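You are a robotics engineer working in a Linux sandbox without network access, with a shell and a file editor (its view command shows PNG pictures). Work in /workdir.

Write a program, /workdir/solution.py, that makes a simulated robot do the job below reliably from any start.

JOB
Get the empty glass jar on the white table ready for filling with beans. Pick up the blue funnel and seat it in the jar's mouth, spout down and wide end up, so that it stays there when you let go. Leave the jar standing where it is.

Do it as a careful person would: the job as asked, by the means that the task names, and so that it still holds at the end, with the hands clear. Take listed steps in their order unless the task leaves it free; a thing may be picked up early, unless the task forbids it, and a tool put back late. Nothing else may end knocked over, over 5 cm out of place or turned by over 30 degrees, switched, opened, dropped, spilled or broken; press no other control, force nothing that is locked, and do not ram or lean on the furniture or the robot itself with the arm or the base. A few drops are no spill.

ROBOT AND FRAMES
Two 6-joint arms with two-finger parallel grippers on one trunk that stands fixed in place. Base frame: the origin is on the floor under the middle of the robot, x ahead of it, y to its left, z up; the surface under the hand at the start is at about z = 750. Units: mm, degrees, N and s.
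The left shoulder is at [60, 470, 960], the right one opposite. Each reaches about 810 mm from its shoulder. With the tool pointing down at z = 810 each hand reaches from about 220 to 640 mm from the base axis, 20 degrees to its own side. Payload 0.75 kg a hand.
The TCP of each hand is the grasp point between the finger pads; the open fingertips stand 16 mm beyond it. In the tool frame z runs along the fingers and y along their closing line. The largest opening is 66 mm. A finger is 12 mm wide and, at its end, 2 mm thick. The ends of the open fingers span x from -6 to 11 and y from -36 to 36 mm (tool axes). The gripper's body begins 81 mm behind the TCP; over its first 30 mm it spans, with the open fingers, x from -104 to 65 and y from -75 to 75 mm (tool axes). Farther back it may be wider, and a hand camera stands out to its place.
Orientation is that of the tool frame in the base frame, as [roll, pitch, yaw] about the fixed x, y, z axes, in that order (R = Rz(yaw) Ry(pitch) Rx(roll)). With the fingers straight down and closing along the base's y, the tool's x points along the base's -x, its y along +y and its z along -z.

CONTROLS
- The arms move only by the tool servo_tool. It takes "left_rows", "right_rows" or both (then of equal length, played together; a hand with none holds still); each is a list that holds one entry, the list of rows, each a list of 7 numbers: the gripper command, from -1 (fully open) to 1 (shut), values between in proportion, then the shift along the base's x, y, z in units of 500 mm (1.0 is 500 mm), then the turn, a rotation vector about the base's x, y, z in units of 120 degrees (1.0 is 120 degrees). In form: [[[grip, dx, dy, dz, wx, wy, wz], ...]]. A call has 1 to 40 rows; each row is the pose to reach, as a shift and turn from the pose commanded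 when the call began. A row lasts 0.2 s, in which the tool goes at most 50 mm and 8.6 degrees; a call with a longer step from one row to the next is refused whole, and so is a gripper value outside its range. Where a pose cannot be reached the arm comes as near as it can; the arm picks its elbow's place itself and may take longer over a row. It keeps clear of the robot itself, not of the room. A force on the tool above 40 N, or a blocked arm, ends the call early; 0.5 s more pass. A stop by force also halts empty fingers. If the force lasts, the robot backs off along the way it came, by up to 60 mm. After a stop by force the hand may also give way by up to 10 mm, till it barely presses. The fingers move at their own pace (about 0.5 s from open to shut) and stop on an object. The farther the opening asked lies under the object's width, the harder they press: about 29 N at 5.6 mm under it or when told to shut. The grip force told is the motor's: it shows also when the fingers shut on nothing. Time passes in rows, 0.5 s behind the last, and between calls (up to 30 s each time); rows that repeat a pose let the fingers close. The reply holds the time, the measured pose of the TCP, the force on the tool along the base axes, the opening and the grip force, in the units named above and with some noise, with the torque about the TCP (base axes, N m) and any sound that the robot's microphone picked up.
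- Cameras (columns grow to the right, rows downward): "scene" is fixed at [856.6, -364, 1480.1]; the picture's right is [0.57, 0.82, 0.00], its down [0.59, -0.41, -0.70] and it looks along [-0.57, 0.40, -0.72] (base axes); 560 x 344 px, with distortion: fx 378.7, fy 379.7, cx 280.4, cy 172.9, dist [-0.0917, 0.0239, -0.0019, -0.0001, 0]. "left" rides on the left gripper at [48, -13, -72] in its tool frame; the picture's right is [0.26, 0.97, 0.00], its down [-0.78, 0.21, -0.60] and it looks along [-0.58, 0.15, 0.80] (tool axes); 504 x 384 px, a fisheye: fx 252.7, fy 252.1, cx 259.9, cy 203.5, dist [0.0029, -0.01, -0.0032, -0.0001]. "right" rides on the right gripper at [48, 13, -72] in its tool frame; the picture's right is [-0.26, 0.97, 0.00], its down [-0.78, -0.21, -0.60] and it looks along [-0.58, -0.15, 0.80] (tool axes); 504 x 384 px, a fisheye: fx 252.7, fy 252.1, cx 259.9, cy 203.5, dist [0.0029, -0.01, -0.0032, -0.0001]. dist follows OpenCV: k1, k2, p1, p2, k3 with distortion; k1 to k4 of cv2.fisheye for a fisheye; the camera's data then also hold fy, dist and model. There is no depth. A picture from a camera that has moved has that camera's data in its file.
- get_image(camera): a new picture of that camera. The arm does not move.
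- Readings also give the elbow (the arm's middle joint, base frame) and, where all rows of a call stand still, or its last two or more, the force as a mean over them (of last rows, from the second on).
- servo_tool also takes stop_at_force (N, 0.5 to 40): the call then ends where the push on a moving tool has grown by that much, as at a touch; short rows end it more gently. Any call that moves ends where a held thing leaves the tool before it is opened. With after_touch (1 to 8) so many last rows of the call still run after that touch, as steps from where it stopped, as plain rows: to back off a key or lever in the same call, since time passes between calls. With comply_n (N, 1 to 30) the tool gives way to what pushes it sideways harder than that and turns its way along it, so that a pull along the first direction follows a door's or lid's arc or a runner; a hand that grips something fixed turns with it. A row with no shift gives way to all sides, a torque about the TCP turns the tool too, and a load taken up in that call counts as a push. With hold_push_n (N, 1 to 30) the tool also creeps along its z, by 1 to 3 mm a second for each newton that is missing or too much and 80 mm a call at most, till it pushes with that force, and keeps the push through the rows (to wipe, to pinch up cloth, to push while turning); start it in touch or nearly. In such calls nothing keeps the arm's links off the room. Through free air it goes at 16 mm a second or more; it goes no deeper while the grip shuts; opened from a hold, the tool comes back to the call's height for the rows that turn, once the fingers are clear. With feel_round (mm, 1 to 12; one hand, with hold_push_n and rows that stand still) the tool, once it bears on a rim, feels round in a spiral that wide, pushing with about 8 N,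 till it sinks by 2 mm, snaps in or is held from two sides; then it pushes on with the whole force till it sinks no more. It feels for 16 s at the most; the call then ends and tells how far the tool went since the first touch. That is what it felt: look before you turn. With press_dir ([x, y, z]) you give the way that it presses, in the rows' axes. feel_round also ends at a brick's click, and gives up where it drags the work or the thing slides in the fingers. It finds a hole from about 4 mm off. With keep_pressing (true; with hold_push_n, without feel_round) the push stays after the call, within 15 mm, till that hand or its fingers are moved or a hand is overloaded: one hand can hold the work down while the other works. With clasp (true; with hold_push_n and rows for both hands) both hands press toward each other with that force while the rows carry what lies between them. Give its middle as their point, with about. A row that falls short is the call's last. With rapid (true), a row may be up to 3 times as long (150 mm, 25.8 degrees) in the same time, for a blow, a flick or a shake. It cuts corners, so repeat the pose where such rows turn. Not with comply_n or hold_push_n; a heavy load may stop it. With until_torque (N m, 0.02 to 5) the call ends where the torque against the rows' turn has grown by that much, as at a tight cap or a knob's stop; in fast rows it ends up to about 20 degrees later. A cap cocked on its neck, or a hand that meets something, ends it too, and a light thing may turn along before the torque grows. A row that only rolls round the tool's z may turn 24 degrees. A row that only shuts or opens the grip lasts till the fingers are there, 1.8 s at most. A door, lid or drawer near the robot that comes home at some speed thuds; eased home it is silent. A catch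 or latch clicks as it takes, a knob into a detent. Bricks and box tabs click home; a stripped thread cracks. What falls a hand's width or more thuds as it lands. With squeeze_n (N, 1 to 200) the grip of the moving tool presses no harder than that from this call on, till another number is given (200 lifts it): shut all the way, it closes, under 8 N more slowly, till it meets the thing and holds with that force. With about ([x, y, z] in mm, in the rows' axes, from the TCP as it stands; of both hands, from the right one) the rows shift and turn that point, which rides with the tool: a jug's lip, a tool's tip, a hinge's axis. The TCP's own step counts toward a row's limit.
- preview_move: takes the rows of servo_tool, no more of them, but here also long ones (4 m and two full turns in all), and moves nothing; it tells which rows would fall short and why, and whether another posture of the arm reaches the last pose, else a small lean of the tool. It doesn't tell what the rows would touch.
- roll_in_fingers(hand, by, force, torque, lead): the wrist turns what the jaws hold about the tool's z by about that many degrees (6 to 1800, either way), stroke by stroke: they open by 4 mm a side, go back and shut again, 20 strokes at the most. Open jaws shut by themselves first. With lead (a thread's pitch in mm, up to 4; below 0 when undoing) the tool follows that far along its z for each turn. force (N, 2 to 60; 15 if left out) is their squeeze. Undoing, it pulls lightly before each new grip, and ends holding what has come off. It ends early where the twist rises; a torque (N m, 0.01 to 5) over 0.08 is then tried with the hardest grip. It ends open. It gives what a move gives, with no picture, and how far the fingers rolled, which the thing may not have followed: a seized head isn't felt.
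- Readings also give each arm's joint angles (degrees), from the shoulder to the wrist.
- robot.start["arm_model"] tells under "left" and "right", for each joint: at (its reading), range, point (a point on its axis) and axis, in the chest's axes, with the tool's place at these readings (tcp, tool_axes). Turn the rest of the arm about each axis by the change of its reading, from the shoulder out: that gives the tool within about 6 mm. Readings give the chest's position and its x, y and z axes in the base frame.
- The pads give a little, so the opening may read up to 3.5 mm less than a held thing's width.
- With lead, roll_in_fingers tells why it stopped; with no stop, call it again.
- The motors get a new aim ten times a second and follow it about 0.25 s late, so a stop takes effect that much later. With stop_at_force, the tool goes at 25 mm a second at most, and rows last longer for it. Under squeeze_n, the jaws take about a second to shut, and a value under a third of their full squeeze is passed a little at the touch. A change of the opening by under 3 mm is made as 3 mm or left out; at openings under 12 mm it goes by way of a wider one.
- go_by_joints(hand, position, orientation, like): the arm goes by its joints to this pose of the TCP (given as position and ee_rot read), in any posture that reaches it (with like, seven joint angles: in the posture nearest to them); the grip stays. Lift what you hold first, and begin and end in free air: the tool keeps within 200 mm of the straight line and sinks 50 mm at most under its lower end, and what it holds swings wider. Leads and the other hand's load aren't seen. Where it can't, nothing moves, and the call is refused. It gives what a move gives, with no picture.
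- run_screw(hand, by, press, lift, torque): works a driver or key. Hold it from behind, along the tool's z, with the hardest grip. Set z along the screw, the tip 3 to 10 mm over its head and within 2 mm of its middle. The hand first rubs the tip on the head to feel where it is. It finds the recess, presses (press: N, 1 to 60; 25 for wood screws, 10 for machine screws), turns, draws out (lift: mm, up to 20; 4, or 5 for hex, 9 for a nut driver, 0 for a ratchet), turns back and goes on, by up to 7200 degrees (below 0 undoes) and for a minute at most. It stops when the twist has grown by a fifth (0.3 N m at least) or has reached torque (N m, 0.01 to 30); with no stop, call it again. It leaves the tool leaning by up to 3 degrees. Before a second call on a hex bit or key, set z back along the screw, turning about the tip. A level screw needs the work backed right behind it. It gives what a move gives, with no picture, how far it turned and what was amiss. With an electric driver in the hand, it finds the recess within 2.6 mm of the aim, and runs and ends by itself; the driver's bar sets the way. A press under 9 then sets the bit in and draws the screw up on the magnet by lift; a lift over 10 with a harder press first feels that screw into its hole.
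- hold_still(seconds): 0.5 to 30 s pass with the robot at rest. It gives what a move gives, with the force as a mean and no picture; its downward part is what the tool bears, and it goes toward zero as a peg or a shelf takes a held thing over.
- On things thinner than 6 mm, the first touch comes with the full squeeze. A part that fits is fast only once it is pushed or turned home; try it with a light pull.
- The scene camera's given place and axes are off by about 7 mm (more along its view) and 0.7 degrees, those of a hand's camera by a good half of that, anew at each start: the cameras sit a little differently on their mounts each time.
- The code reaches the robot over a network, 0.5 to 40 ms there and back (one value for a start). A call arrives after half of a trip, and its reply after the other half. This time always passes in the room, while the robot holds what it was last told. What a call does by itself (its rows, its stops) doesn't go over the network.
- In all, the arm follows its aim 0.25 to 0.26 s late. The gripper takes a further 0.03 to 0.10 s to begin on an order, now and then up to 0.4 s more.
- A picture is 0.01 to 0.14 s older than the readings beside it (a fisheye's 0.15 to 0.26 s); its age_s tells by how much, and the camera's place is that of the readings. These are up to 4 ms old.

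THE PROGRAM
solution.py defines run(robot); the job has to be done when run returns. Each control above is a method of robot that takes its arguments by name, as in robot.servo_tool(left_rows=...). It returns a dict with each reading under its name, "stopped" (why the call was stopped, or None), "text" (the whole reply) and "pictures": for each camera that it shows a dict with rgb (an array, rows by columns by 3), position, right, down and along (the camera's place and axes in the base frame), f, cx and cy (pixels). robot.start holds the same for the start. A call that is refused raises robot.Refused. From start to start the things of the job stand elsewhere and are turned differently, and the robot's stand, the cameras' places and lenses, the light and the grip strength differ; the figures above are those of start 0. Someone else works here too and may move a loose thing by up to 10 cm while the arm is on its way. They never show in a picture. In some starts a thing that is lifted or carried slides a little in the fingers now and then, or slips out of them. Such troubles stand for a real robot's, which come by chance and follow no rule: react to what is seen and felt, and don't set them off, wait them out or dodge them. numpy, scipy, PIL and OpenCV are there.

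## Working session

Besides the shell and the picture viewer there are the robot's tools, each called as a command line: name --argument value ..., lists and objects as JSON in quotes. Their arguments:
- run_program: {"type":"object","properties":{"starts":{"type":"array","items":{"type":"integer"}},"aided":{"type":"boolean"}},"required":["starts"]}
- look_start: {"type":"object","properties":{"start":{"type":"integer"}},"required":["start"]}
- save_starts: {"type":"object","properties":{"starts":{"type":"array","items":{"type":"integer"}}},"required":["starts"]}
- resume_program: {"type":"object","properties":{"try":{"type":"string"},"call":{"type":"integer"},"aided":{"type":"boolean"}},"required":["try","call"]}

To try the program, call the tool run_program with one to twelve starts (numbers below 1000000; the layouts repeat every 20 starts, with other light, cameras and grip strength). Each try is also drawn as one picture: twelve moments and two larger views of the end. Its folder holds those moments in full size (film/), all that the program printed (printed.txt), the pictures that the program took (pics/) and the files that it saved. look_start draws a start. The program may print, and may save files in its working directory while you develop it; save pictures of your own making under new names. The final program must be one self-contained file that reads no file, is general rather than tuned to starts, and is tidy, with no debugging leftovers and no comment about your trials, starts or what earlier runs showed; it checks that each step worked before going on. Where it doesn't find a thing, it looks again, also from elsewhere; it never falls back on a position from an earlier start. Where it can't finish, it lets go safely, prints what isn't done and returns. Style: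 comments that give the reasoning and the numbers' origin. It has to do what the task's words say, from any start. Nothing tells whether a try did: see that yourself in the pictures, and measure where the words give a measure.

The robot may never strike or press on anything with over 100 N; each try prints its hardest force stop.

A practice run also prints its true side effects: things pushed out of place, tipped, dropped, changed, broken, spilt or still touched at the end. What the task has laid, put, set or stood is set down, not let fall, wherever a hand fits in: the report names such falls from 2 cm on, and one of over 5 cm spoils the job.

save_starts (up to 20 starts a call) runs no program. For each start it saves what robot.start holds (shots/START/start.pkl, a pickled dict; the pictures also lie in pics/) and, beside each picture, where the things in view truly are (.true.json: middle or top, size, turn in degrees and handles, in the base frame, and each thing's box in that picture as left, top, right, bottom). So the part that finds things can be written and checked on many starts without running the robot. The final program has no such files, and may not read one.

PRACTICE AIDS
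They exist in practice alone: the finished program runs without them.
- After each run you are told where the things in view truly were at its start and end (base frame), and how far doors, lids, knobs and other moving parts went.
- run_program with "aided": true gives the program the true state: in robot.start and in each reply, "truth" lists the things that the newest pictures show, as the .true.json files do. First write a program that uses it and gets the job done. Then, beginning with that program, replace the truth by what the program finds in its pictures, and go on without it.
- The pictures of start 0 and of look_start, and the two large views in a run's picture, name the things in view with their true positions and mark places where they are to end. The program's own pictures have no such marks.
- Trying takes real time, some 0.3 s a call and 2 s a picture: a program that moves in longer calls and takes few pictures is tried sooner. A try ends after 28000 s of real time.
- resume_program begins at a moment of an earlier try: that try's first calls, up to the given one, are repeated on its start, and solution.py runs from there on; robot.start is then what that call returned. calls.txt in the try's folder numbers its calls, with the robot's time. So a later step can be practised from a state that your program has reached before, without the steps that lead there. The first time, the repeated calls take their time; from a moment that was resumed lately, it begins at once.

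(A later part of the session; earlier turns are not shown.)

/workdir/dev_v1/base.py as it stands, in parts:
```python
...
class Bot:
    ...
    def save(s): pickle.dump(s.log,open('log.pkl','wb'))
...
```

View /workdir/runs/032_start54326/film.png

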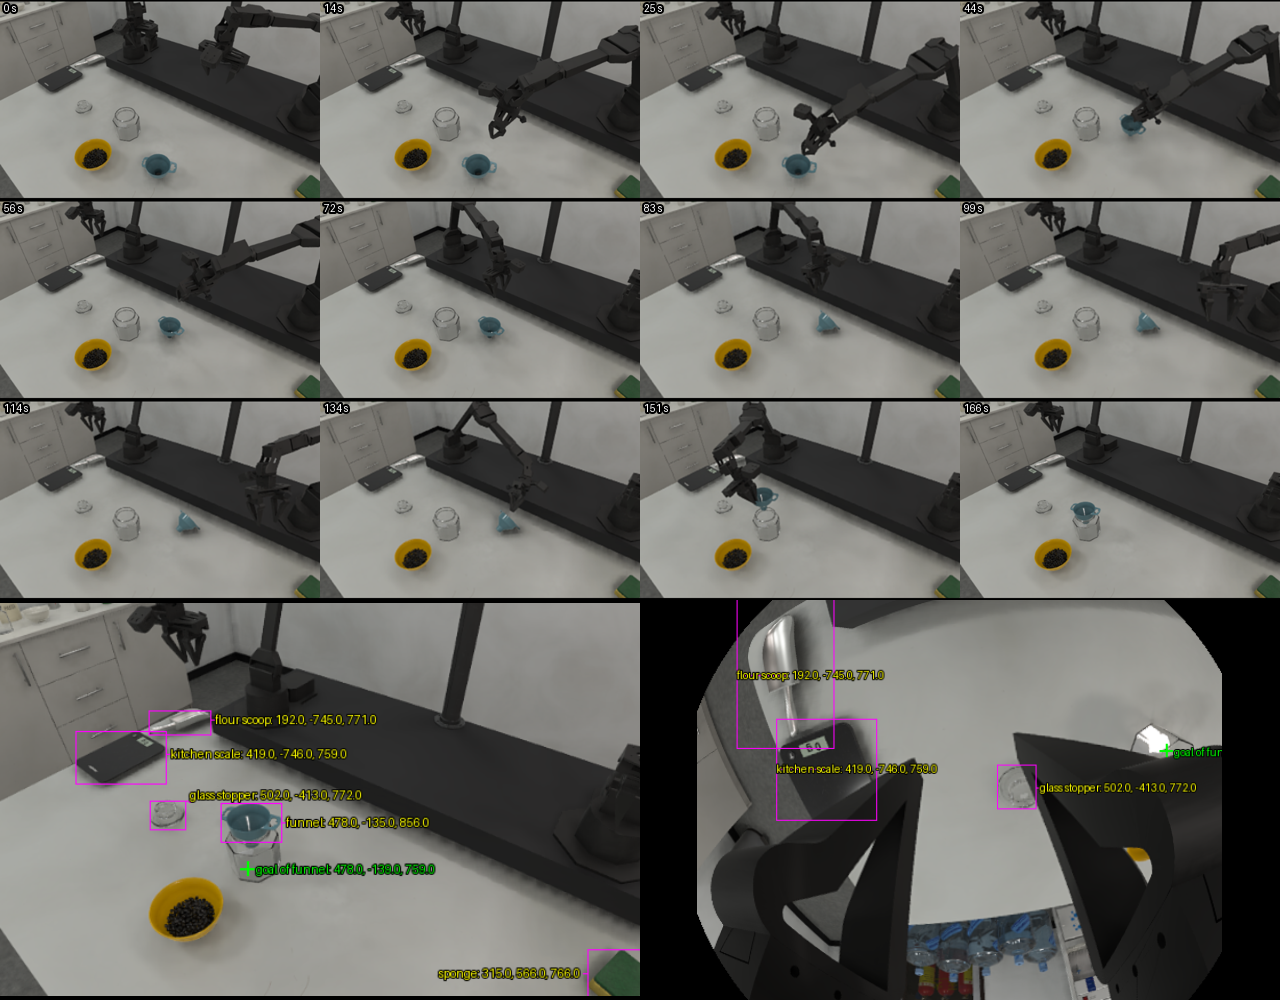

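```bash
cd /workdir && cat runs/032_start54326/printed.txt; echo ------; cat runs/032_start54326/calls.txt | cut -c1-200; ls runs/032_start54326 runs/032_start54326/film runs/032_start54326/pics
```

```text
Looking again: the funnel is not where it was a moment ago
The funnel sits in the jar's mouth.
------
1 0.0 s get_image
2 0.1 s get_image
3 0.3 s get_image
4 9.2 s servo_tool
5 12.5 s servo_tool
6 13.6 s servo_tool
7 13.7 s get_image
8 13.7 s get_image
9 17.9 s servo_tool
10 19.4 s servo_tool
11 19.4 s get_image
12 21.1 s servo_tool
13 22.0 s servo_tool
14 22.0 s get_image
15 23.0 s servo_tool
16 23.9 s servo_tool
17 24.9 s servo_tool
18 24.9 s get_image
19 26.5 s servo_tool
20 27.4 s servo_tool
21 27.4 s get_image
22 28.4 s servo_tool
23 28.4 s get_image
24 29.8 s servo_tool
25 29.8 s get_image
26 32.7 s servo_tool
27 32.7 s get_image
28 35.3 s servo_tool
29 37.2 s servo_tool
30 38.2 s servo_tool
31 38.2 s get_image
32 39.6 s servo_tool
33 39.6 s get_image
34 40.6 s servo_tool
35 40.6 s get_image
36 41.6 s servo_tool
37 41.6 s get_image
38 42.7 s servo_tool
39 42.7 s get_image
40 43.7 s servo_tool
41 43.7 s get_image
42 44.7 s servo_tool
43 44.7 s get_image
44 45.7 s servo_tool
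45 45.7 s get_image
46 46.7 s servo_tool
47 46.7 s get_image
48 47.8 s servo_tool
49 47.8 s get_image
50 48.8 s servo_tool
51 48.8 s get_image
52 49.8 s servo_tool
53 49.8 s get_image
54 51.2 s servo_tool
55 53.6 s servo_tool
56 54.7 s servo_tool
57 56.0 s servo_tool
58 56.0 s get_image
59 56.0 s get_image
60 56.1 s get_image
61 66.6 s servo_tool
62 70.9 s servo_tool
63 71.8 s servo_tool
64 71.8 s get_image
65 71.8 s get_image
66 75.5 s servo_tool
67 77.0 s servo_tool
68 77.1 s get_image
69 78.7 s servo_tool
70 78.7 s get_image
71 79.9 s servo_tool
72 81.6 s servo_tool
73 83.0 s servo_tool
74 84.3 s servo_tool
75 84.3 s get_image
76 84.3 s get_image
77 84.4 s get_image
78 94.2 s servo_tool
79 99.3 s servo_tool
80 104.0 s servo_tool
81 105.5 s servo_tool
82 105.5 s get_image
83 105.6 s get_image
84 109.0 s servo_tool
85 114.1 s servo_tool
86 118.7 s servo_tool
87 123.8 s servo_tool
88 124.7 s servo_tool
89 126.2 s servo_tool
90 126.2 s get_image
91 126.3 s get_image
92 129.8 s servo_tool
93 131.3 s servo_tool
94 131.3 s get_image
95 132.8 s servo_tool
96 133.7 s servo_tool
97 133.7 s get_image
98 135.3 s servo_tool
99 135.3 s get_image
100 136.4 s servo_tool
101 137.3 s servo_tool
102 137.4 s get_image
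103 138.8 s servo_tool
104 138.8 s get_image
105 141.6 s servo_tool
106 141.7 s get_image
107 146.4 s servo_tool
108 147.4 s servo_tool
109 147.4 s get_image
110 151.3 s servo_tool
111 151.3 s get_image
112 153.0 s servo_tool
113 153.0 s get_image
114 154.3 s servo_tool
115 154.3 s get_image
116 155.4 s servo_tool
117 155.4 s get_image
118 156.4 s servo_tool
119 156.4 s get_image
120 157.4 s servo_tool
121 157.4 s get_image
122 158.5 s servo_tool
123 158.5 s get_image
124 159.9 s servo_tool
125 161.4 s servo_tool
126 161.4 s get_image
127 162.5 s servo_tool
128 166.2 s servo_tool
129 166.2 s get_image
runs/032_start54326:
calls.txt
film
film.png
pics
printed.txt
solution.py

runs/032_start54326/film:
00_0s.png
01_14s.png
02_25s.png
03_44s.png
04_56s.png
05_72s.png
06_83s.png
07_99s.png
08_114s.png
09_134s.png
10_151s.png
11_166s.png

runs/032_start54326/pics:
000_left.json
000_left.png
000_right.json
000_right.png
000_scene.json
000_scene.png
001_scene.json
001_scene.png
002_left.json
002_left.png
003_right.json
003_right.png
008_left.json
008_left.png
009_scene.json
009_scene.png
013_left.json
013_left.png
016_left.json
016_left.png
021_left.json
021_left.png
024_left.json
024_left.png
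026_left.json
026_left.png
028_left.json
028_left.png
031_left.json
031_left.png
036_left.json
036_left.png
038_left.json
038_left.png
040_left.json
040_left.png
042_left.json
042_left.png
044_left.json
044_left.png
047_left.json
047_left.png
049_left.json
049_left.png
051_left.json
051_left.png
053_left.json
053_left.png
055_left.json
055_left.png
058_left.json
058_left.png
060_left.json
060_left.png
066_scene.json
066_scene.png
067_left.json
067_left.png
068_right.json
068_right.png
074_right.json
074_right.png
075_scene.json
075_scene.png
079_right.json
079_right.png
081_right.json
081_right.png
087_scene.json
087_scene.png
088_left.json
088_left.png
089_right.json
089_right.png
097_left.json
097_left.png
098_scene.json
098_scene.png
107_right.json
107_right.png
108_scene.json
108_scene.png
111_right.json
111_right.png
115_right.json
115_right.png
117_right.json
117_right.png
120_right.json
120_right.png
122_right.json
122_right.png
125_right.json
125_right.png
128_right.json
128_right.png
131_right.json
131_right.png
133_right.json
133_right.png
135_right.json
135_right.png
137_right.json
137_right.png
139_right.json
139_right.png
141_right.json
141_right.png
143_right.json
143_right.png
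147_right.json
147_right.png
150_scene.json
150_scene.png
```

```bash
cd /workdir && for d in runs/031_* runs/032_*; do echo "=== $d"; cat $d/printed.txt | cut -c1-220; done
```

```text
=== runs/031_start200
Looking again: the funnel is not where it was a moment ago
The funnel sits in the jar's mouth.
=== runs/031_start201
The funnel sits in the jar's mouth.
=== runs/031_start202
The funnel sits in the jar's mouth.
=== runs/031_start203
The funnel sits in the jar's mouth.
=== runs/031_start204
The funnel sits in the jar's mouth.
=== runs/031_start205
The funnel sits in the jar's mouth.
=== runs/031_start206
Looking again: the funnel is not where it was a moment ago
The funnel sits in the jar's mouth.
=== runs/031_start207
The funnel sits in the jar's mouth.
=== runs/031_start208
The funnel sits in the jar's mouth.
=== runs/031_start209
The funnel sits in the jar's mouth.
=== runs/031_start210
Looking again: the funnel is not where it was a moment ago
The funnel sits in the jar's mouth.
=== runs/031_start211
The funnel sits in the jar's mouth.
=== runs/032_start212
The funnel sits in the jar's mouth.
=== runs/032_start213
The funnel sits in the jar's mouth.
=== runs/032_start214
The funnel sits in the jar's mouth.
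=== runs/032_start215
Looking again: the funnel is not where it was a moment ago
The funnel sits in the jar's mouth.
=== runs/032_start216
The funnel sits in the jar's mouth.
=== runs/032_start217
Looking again: the funnel is not where it was a moment ago
The funnel sits in the jar's mouth.
=== runs/032_start218
The funnel sits in the jar's mouth.
=== runs/032_start219
The funnel sits in the jar's mouth.
=== runs/032_start31425
The funnel sits in the jar's mouth.
=== runs/032_start54326
Looking again: the funnel is not where it was a moment ago
The funnel sits in the jar's mouth.
=== runs/032_start77782
The funnel sits in the jar's mouth.
=== runs/032_start90012
The funnel sits in the jar's mouth.
```

```bash
cd /workdir && python3 -c "
from PIL import Image, ImageDraw
d='runs/032_start54326/'
fs=['pics/067_left.png','pics/074_right.png','pics/079_right.png','pics/081_right.png','pics/075_scene.png','film/05_72s.png','film/06_83s.png','pics/087_scene.png','pics/089_right.png']
W=Image.new('RGB',(560*3,384*3))
for i,f in enumerate(fs):
    im=Image.open(d+f).convert('RGB'); im.thumbnail((560,384))
    ImageDraw.Draw(im).text((5,5),f,fill=(255,255,0))
    W.paste(im,(560*(i%3),384*(i//3)))
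W.save('/tmp/m54326.png')
"; for f in 074 079 081; do cat runs/032_start54326/pics/${f}_right.json | tr -d ' \n' | cut -c1-400; echo; done; grep -n "not where it was" -B45 -A25 solution.py
```

```text
{"position":[270.4,-54.9,983.8],"right":[-0.9594,0.2593,-0.1112],"down":[0.0774,0.6208,0.7801],"along":[0.2713,0.7398,-0.6157],"f":252.7,"cx":259.9,"cy":203.5,"fy":252.1,"dist":[0.0029,-0.01,-0.0032,-0.0001],"model":"fisheye","age_s":0.174}

{"position":[303.6,-47.9,948.9],"right":[-0.9567,0.2455,-0.1563],"down":[0.0195,0.5897,0.8073],"along":[0.2904,0.7694,-0.569],"f":252.7,"cx":259.9,"cy":203.5,"fy":252.1,"dist":[0.0029,-0.01,-0.0032,-0.0001],"model":"fisheye","age_s":0.192}

{"position":[307.8,-41.2,912.6],"right":[-0.9512,0.2527,-0.1769],"down":[0.0115,0.6022,0.7983],"along":[0.3082,0.7573,-0.5757],"f":252.7,"cx":259.9,"cy":203.5,"fy":252.1,"dist":[0.0029,-0.01,-0.0032,-0.0001],"model":"fisheye","age_s":0.169}

1037-        self.park(but=arm)
1038-        arm.travel(goal)
1039-        arm.move(goal, within=6)
1040-
1041-    # ---- picking up
1042-
1043-    def pick(self, funnel):
1044-        """Pick the funnel up.  Gives the arm, and whether it can go straight on to the jar."""
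1045-        arm, grasp, direct, funnel = self.line_up(funnel)
1046-        arm.set_fingers(opening_for(grasp))
1047-        try:
1048-            for distance, near in ((80, 12), (42, 4), (0, 3)):
1049-                funnel = self.close_in(arm, funnel, grasp, distance, near)
1050-            arm.set_fingers(0)
1051-            arm.held = np.linalg.inv(arm.tool) @ funnel
1052-            if not self.check_hold(arm, arm.look()):
1053-                raise Trouble("the funnel has shifted as the fingers shut")
1054-        except Trouble:
1055-            self.planner.failed.append(funnel @ grasp)
1056-            self.let_go(arm, funnel, grasp, FIRST_LOOK)
1057-            raise
1058-        self.picked_at = funnel
1059-        # The plinth overhangs the table, and could strip the funnel off the fingers.
1060-        overhang = PLINTH_X + 25 - place(funnel, FUNNEL_POINTS)[:, 0].min()
1061-        if overhang > 0:
1062-            arm.move(shifted(arm.tool, (overhang, 0, 8)), pace=10, within=6)
1063-        arm.move(arm.raised(arm.tool), pace=15, within=10)
1064-        return arm, direct
1065-
1066-    def line_up(self, funnel):
1067-        """Bring a hand before the best grasp, as judged from that hand's own view of the funnel,
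1068-        which may have been moved while the arm was on its way."""
1069-        busy = None
1070-        for _ in range(5):
1071-            choice = self.planner.choose(funnel, busy)
1072-            if choice is None:
1073-                raise Trouble("no grasp of the funnel is within reach")
1074-            arm, grasp, _ = choice
1075-            post = stood_off(funnel, grasp, FIRST_LOOK)
1076-            if arm is busy and np.less(apart(arm.tool, post), (60, 30)).all():
1077-                return *choice, funnel
1078-            self.go(arm, post)
1079-            busy, seen = arm, self.sight_funnel(arm, funnel)
1080-            if seen is None:
1081-                self.planner.failed.append(funnel @ grasp)      # so that the next look is from elsewhere
1082:                raise Trouble("the funnel is not where it was seen")
1083-            funnel = seen
1084-        self.planner.failed.append(funnel @ grasp)
1085-        raise Trouble("the funnel is somewhere else at each look")
1086-
1087-    def sight_funnel(self, arm, expected):
1088-        """The funnel as the hand's camera shows it, or None.  Cut off by a finger or the picture's edge,
1089-        it can only be followed from a pose that is nearly right; else it takes a wider view."""
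1090-        view = arm.look()
1091-        funnel = find_funnel(view, [self.scene()], self.planner.jar)
1092-        if funnel is None:
1093-            funnel, match = track_funnel(view, expected, NEAR_TRUST)
1094-            if match < 0.6:
1095-                self.step_back(arm, view, expected)
1096-                view = arm.look()
1097-                funnel = find_funnel(view, [self.scene()], self.planner.jar)
1098-        # The jar is measured too, where it is near enough to be in the hand's way.
1099-        middle = self.planner.jar[:2, 3]
1100-        if funnel is not None and np.linalg.norm(funnel[:2, 3] - middle) < 220:
1101-            jar = find_jar(view, middle - 50, middle + 50)
1102-            self.planner.jar = self.planner.jar if jar is None else jar
1103-        return funnel
1104-
1105-    def step_back(self, arm, view, expected):
1106-        """Face what shows of the funnel from farther off, turning the hand no more than the arm needs."""
1107-        spots = [view.on_level(pixel, expected[2, 3])[0] for _, _, pixel in blue_blobs(view)]
1108-        spots = [spot for spot in spots if np.linalg.norm(spot - expected[:3, 3]) < 150]
1109-        spot = np.mean(spots or [expected[:3, 3]], 0)
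1110-        spins = np.vstack([ring(degrees * DEG, 0, 8) for degrees in (0, 15, 30)])
1111-        axes = [turn(spin) @ arm.tool[:3, :3] for spin in spins]
1112-        tools = np.array([pose(each, spot - each @ (arm.mount + WIDE_VIEW)) for each in axes])
1113-        costs = self.planner.cost(arm, tools, FULL_OPENING) + turned(tools, arm.tool) / 30
1114-        if np.isfinite(costs.min()):
1115-            self.go(arm, tools[np.argmin(costs)])
1116-
1117-    def close_in(self, arm, funnel, grasp, distance, near):
1118-        """Go to this distance from the grasp, correcting by the hand's camera till it is that near."""
1119-        for _ in range(3):
1120-            goal = stood_off(funnel, grasp, distance)
1121-            if not np.isfinite(arm.strain(goal, spare=0.3)):
1122-                raise Trouble("the grasp has turned out to be out of reach")
1123-            arm.move(goal, pace=12, within=near * 0.7)
1124-            seen, match = track_funnel(arm.look(), funnel, NEAR_TRUST)
1125-            if match < 0.45 or np.greater(apart(seen, funnel), (20, 15)).any():
1126:                raise Trouble("the funnel is not where it was a moment ago")
1127-            funnel = seen
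1128-            if np.less(apart(arm.tool, stood_off(funnel, grasp, distance)), (near, 6)).all():
1129-                break
1130-        return funnel
1131-
1132-    @staticmethod
1133-    def check_hold(arm, view):
1134-        """Measure how the funnel sits in the fingers; False if the picture does not tell.  Where it
1135-        slides, it turns about their closing line.  Shut on its wall they read about 2 mm, empty 0."""
1136-        best, frame = 0.0, None
1137-        for twist in (0, 12, -12, 25, -25, 40, -40):
1138-            pivot = pose(turn([0, twist * DEG, 0]), UP * 9) @ pose(np.eye(3), -UP * 9)
1139-            seen, match = track_funnel(view, arm.tool @ pivot @ arm.held, HELD_TRUST)
1140-            if match > best + 0.1:
1141-                best, frame = match, seen
1142-            if best > 0.65:
1143-                break
1144-        if arm.opening < 0.6 and best < 0.65:
1145-            arm.held = None
1146-            raise Trouble("the funnel is not in the fingers")
1147-        if best > 0.4:
1148-            arm.held = np.linalg.inv(arm.tool) @ frame
1149-        return best > 0.4
1150-
1151-    @staticmethod
--
1197-            if not self.check_hold(arm, view):
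1198-                return None
1199-            jar = find_jar(view, seat[:2, 3] - 60, seat[:2, 3] + 60, self.in_the_way(arm, view))
1200-            if jar is not None:
1201-                self.planner.jar = jar
1202-                seat[:2, 3] = jar[:2, 3]
1203-                if np.isfinite(arm.strain(shifted(seat, UP * HOVER) @ arm.grasp, spare=0.4)):
1204-                    return seat
1205-                continue
1206-            # It may have been moved: look farther around, then with the fixed camera.
1207-            jar = find_jar(view, seat[:2, 3] - 150, seat[:2, 3] + 150, self.in_the_way(arm, view))
1208-            jar = find_jar(self.scene()) if jar is None else jar
1209-            if jar is None and attempt == 1:
1210-                arm.park()
1211-                jar, view = find_jar(self.scene()), arm.look()
1212-            if jar is not None:
1213-                self.planner.jar = jar
1214-        return None
1215-
1216-    @staticmethod
1217-    def in_the_way(arm, view):
1218-        return grown(silhouette(view, FUNNEL_SOLIDS, arm.load), 4)
1219-
1220-    def seat(self, arm, seat):
1221-        """Lower the funnel into the jar's mouth, let go, and check that it sits there well."""
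1222-        jar = self.planner.jar
1223-
1224-        def over_seat(height):
1225-            """The tool's pose for this height, and the jar's as it will seem from there.  The hand's
1226-            reading is askew by as much as the jar seems to lean, so the jar drifts as the hand moves."""
1227-            lean = swing(UP, jar[:3, 2])
1228-            goal = pose(lean @ seat[:3, :3], place(jar, UP * (SEAT_HEIGHT + height))) @ arm.grasp
1229-            shift = gap(arm.tool, goal)[0]
1230-            return shifted([goal, jar], lean.T @ shift - shift)
1231-
1232-        for height, near in ((HOVER, 8), (30, 4), (13, 2.5)):
1233-            for _ in range(3):
1234-                goal, expected = over_seat(height)
1235-                arm.move(goal, pace=12, within=near * 0.7)
1236-                view = arm.look()
1237-                if not self.check_hold(arm, view):
1238-                    raise Trouble("the funnel has shifted in the fingers")
1239-                jar, found, seen = track_jar(view, expected, JAR_TRUST, self.in_the_way(arm, view))
1240-                tilt, offset, above = seating_error(arm.load, jar)
1241-                if seen > 0.1 and found < 0.2:
1242:                    raise Trouble("the jar is not where it was a moment ago")
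1243-                if tilt < 3 and offset < near and abs(above - height) < near + 1:
1244-                    break
1245-        # Pressing on would cock the funnel and drag the jar, so it is let go at the first touch.
1246-        goal, jar = over_seat(1)
1247-        self.lower(arm, goal)
1248-        funnel = arm.load
1249-        self.let_go(arm, funnel, arm.grasp, 60)
1250-        funnel, match = track_funnel(arm.look(), funnel, HELD_TRUST)
1251-        tilt, offset, above = seating_error(funnel, jar)
1252-        if match < 0.5 or tilt > 9 or offset > 12 or abs(above) > 10:
1253-            raise Trouble("the funnel does not sit well")
1254-
1255-    def put_down(self, arm):
1256-        """Stand the funnel on its spout, or lay it on its side if it is held by the spout.  With no
1257-        bare spot in reach, it goes back as it was found."""
1258-        target = self.easiest(arm, *self.planner.rests(arm.grasp, self.picked_at))
1259-        target = self.picked_at if target is None else target
1260-        self.go(arm, shifted(target, UP * 40) @ arm.grasp)
1261-        self.check_hold(arm, arm.look())
1262-        # The table is met within 18 mm of where the hand's reading has it.
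1263-        arm.move(shifted(target, UP * 18) @ arm.grasp, pace=10, within=3)
1264-        self.check_hold(arm, arm.look())
1265-        self.lower(arm, shifted(arm.tool, -UP * 36))
1266-        self.let_go(arm, arm.load, arm.grasp, FIRST_LOOK)
1267-
```

View /tmp/m54326.png

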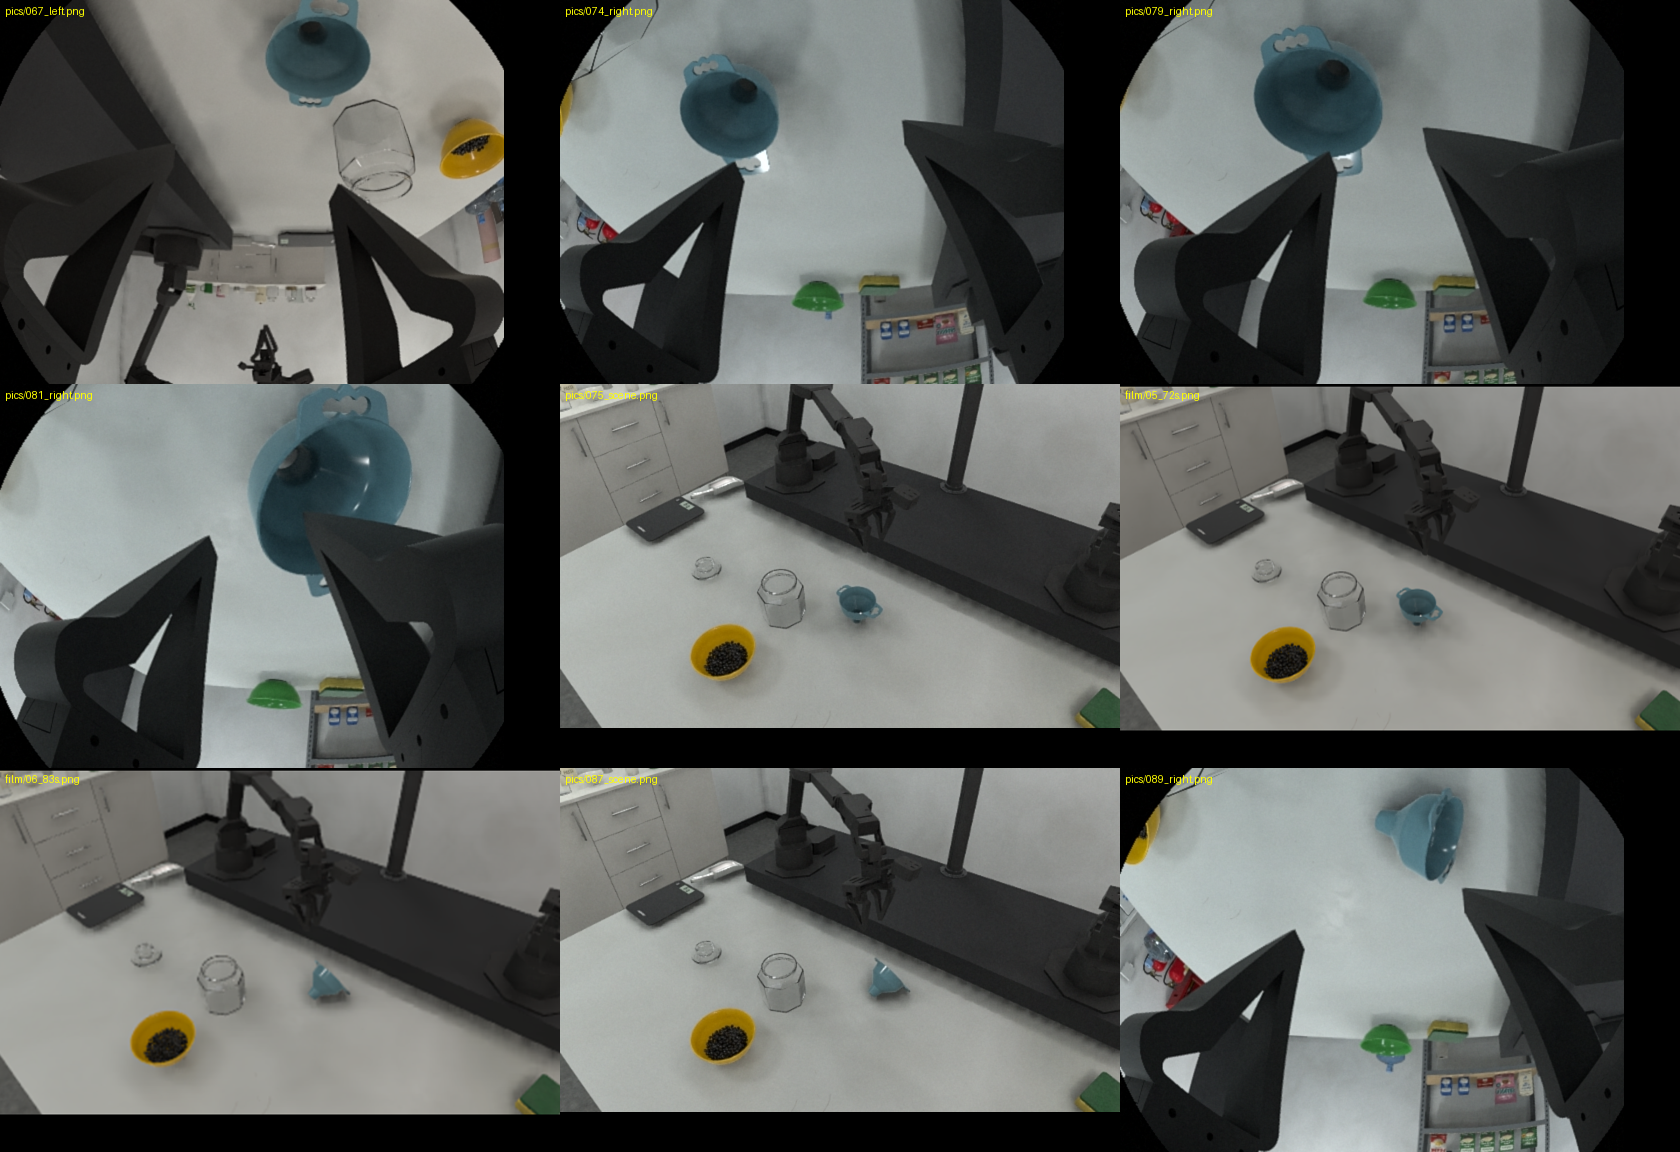

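```bash
cd /workdir && python3 -c "
from PIL import Image, ImageDraw
ds=['031_start200','031_start206','031_start210','032_start215','032_start217']
W=Image.new('RGB',(1280,600*3))
for k,grp in enumerate((ds[:3],ds[3:])):
    W=Image.new('RGB',(1280,604*len(grp)))
    for i,d in enumerate(grp):
        im=Image.open('runs/'+d+'/film.png').convert('RGB').crop((0,0,1280,600))
        ImageDraw.Draw(im).text((60,5),d,fill=(255,255,0))
        W.paste(im,(0,604*i))
    W.save('/tmp/again%d.png'%k)
"; sed -n 1,140p solution.py; grep -n "^def \|^class " solution.py
```

```text
"""Seat the blue funnel in the mouth of the glass jar.

Shape models of the funnel and the jar are fitted to the pictures.  One hand pinches the funnel's
wall, carries it over the jar and lowers it, steered by its own camera.  If the funnel lies on its
side, or no arm reaches both things, it is first stood on a bare spot between the arms.  A step
that fails its check leads to a fresh look at the table.

Units are mm and radians; angles written as numbers are in degrees.  A pose is a 4 x 4 matrix.
"""
import itertools
import math

import cv2
import numpy as np
from scipy.ndimage import binary_fill_holes, gaussian_filter, map_coordinates
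from scipy.optimize import least_squares
from scipy.spatial import cKDTree
from scipy.spatial.transform import Rotation

DEG = math.pi / 180
UP = np.array([0.0, 0.0, 1.0])
TABLE_Z = 750.0         # as the task gives it
JAR_HEIGHT, JAR_RADIUS = 112.0, 55.0    # the jar's outer measures
SEAT_HEIGHT = 30.0      # the funnel's rim over the jar's, when its cone rests in the mouth
SEAT_Z = TABLE_Z + JAR_HEIGHT + SEAT_HEIGHT
CARRY_Z = TABLE_Z + JAR_HEIGHT + 25     # the carried funnel stays above this: the jar is the tallest thing
TRAVEL_Z = SEAT_Z + 45                  # and a travelling hand above this, clear of a funnel in the jar


# ------------------------------------------------------------------------------------ geometry

def unit(v):
    v = np.asarray(v, float)
    return v / (np.linalg.norm(v, axis=-1, keepdims=True) + 1e-12)


def turn(vector):
    """Rotation matrix of a rotation vector."""
    return cv2.Rodrigues(np.asarray(vector, float))[0]


def turn_vector(matrix):
    return Rotation.from_matrix(matrix).as_rotvec()


def swing(a, b):
    """The smallest rotation that takes direction a to direction b."""
    return turn(unit(np.cross(a, b)) * angle(a, b))


def angle(a, b):
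    return math.atan2(np.linalg.norm(np.cross(a, b)), np.dot(a, b))


def pose(axes, origin):
    matrix = np.eye(4)
    matrix[:3, :3], matrix[:3, 3] = axes, origin
    return matrix


def place(frame, points):
    return np.asarray(points, float) @ frame[:3, :3].T + frame[:3, 3]


def shifted(frames, shift):
    """A pose, or a stack of them, moved without turning."""
    frames = np.array(frames)
    frames[..., :3, 3] += shift
    return frames


def nudged(frame, x):
    """The frame shifted by x[:3] (mm) and turned about its origin by x[3:] (degrees)."""
    return pose(turn(x[3:] * DEG) @ frame[:3, :3], frame[:3, 3] + x[:3])


def gap(a, b):
    """Shift and rotation vector from pose a to pose b."""
    return b[:3, 3] - a[:3, 3], turn_vector(b[:3, :3] @ a[:3, :3].T)


def between(a, b, count):
    """Poses in this many even steps from a to b."""
    shift, spin = gap(a, b)
    return [nudged(a, np.r_[shift, spin / DEG] * (step + 1) / count) for step in range(count)]


def turned(frames, frame):
    """The angle (degrees) between a pose, or each of a stack, and another."""
    return np.arccos(np.clip(((frames[..., :3, :3] * frame[:3, :3]).sum((-1, -2)) - 1) / 2, -1, 1)) / DEG


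def apart(a, b):
    """Distance (mm) and angle (degrees) between two poses."""
    return np.linalg.norm(b[:3, 3] - a[:3, 3]), turned(a, b)


def ring(radius, z, count):
    a = np.arange(count) * 2 * math.pi / count
    return np.column_stack([radius * np.cos(a), radius * np.sin(a), np.full(count, float(z))])


# ------------------------------------------------------------------------------------ pictures

class View:
    """A picture with its camera.  Colours are divided by the table's white, which takes out
    the brightness and the colour cast."""

    def __init__(self, picture):
        u, _, vt = np.linalg.svd(np.column_stack([picture[k] for k in ("right", "down", "along")]))
        self.axes = u @ vt
        self.origin = np.array(picture["position"], float)
        self.focal = np.array([picture["f"], picture.get("fy", picture["f"])])
        self.centre = np.array([picture["cx"], picture["cy"]])
        self.dist = np.array(picture.get("dist", np.zeros(5)), float)
        self.fisheye = picture.get("model") == "fisheye"
        rgb = np.asarray(picture["rgb"], np.float32)
        light = rgb.sum(2)
        white = (light >= np.percentile(light, 60)) & (rgb.min(2) > 0.7 * rgb.max(2))
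        self.rgb = rgb / np.median(rgb[white] if white.any() else rgb.reshape(-1, 3) + 1, 0)
        self.size = np.array(light.shape[::-1])
        # Against the table's white the funnel reads about (0.29, 0.43, 0.48), while greys read alike
        # in all three.  The threshold is half of the funnel's lead of green and blue over red; in
        # deeper blues, such as water bottles, blue leads green by more.
        red, green, blue = np.moveaxis(cv2.GaussianBlur(self.rgb, (0, 0), 0.8), -1, 0)
        self.blue = (((green + blue) / 2 - red > 0.075) & (blue > green - 0.02)
                     & (cv2.GaussianBlur(green - red - (blue - green), (0, 0), 1.5) > 0))
        self.dark = (self.rgb.max(2) < 0.45) & ~self.blue
        self.covered = np.zeros_like(self.dark)     # where the camera's own fingers may be

    def project(self, points):
        x, y, z = np.moveaxis((np.asarray(points, float) - self.origin) @ self.axes, -1, 0)
        k = self.dist
        if self.fisheye:
            r = np.hypot(x, y) + 1e-9
            t = np.minimum(np.arctan2(r, z), 1.5)
            s = t * np.polyval([*k[3::-1], 1], t * t) / r
            return np.stack([x * s, y * s], -1) * self.focal + self.centre
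        x, y = x / np.maximum(z, 1), y / np.maximum(z, 1)
        r2 = np.minimum(x * x + y * y, 2)
32:def unit(v):
37:def turn(vector):
42:def turn_vector(matrix):
46:def swing(a, b):
51:def angle(a, b):
55:def pose(axes, origin):
61:def place(frame, points):
65:def shifted(frames, shift):
72:def nudged(frame, x):
77:def gap(a, b):
82:def between(a, b, count):
88:def turned(frames, frame):
93:def apart(a, b):
98:def ring(radius, z, count):
105:class View:
200:def sample(image, pixels):
204:class Outline:
251:def poses_tilted(tilts, rolls, yaws=range(0, 360, 15), height=None):
271:def tilt_of(frame):
275:def lowest(funnel):
279:def silhouette(view, solids, frame):
287:def grown(mask, pixels):
291:def funnel_outline(view, blob, middle):
296:def bore_outline(view, frame):
312:def fit_funnel(outline, guess, trust, bore=None, reach=6.0, start=None):
329:def overlap(view, blob, frame):
339:def funnel_match(view, blob, outline, frame):
346:def track_funnel(view, guess, trust):
361:def blue_blobs(view):
375:def likeliest(view, outline, pixel, frames, count):
401:def read_blob(view, blob, outline, guess):
411:def over_jar(view, pixel, jar):
416:def find_funnel(view, others=(), jar=None):
444:def octagon(radius, z):
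452:def circle(radius, z):
464:class Glass:
550:def find_jar(view, low=(170, -560), high=(800, 560), hidden=None):
565:def track_jar(view, guess, trust, hidden=None):
584:def hand_points(opening):
593:def about_y(a):
598:def about_z(a):
603:def finger_solids(opening, sections=FINGER_SECTIONS):
608:class Trouble(Exception):
612:class Arm:
795:def wall_grasp(bearing, lean, side):
807:def spout_grasp(bearing, slant):
814:def wall_grasps():
833:def by_wall(grasps):
838:def opening_for(grasps):
842:def stood_off(funnel, grasps, distance):
850:def clutter_in(view):
858:def bare_table(view, spots):
866:class Planner:
978:def seating_error(funnel, jar):
985:class Job:
1317:def run(robot):
```

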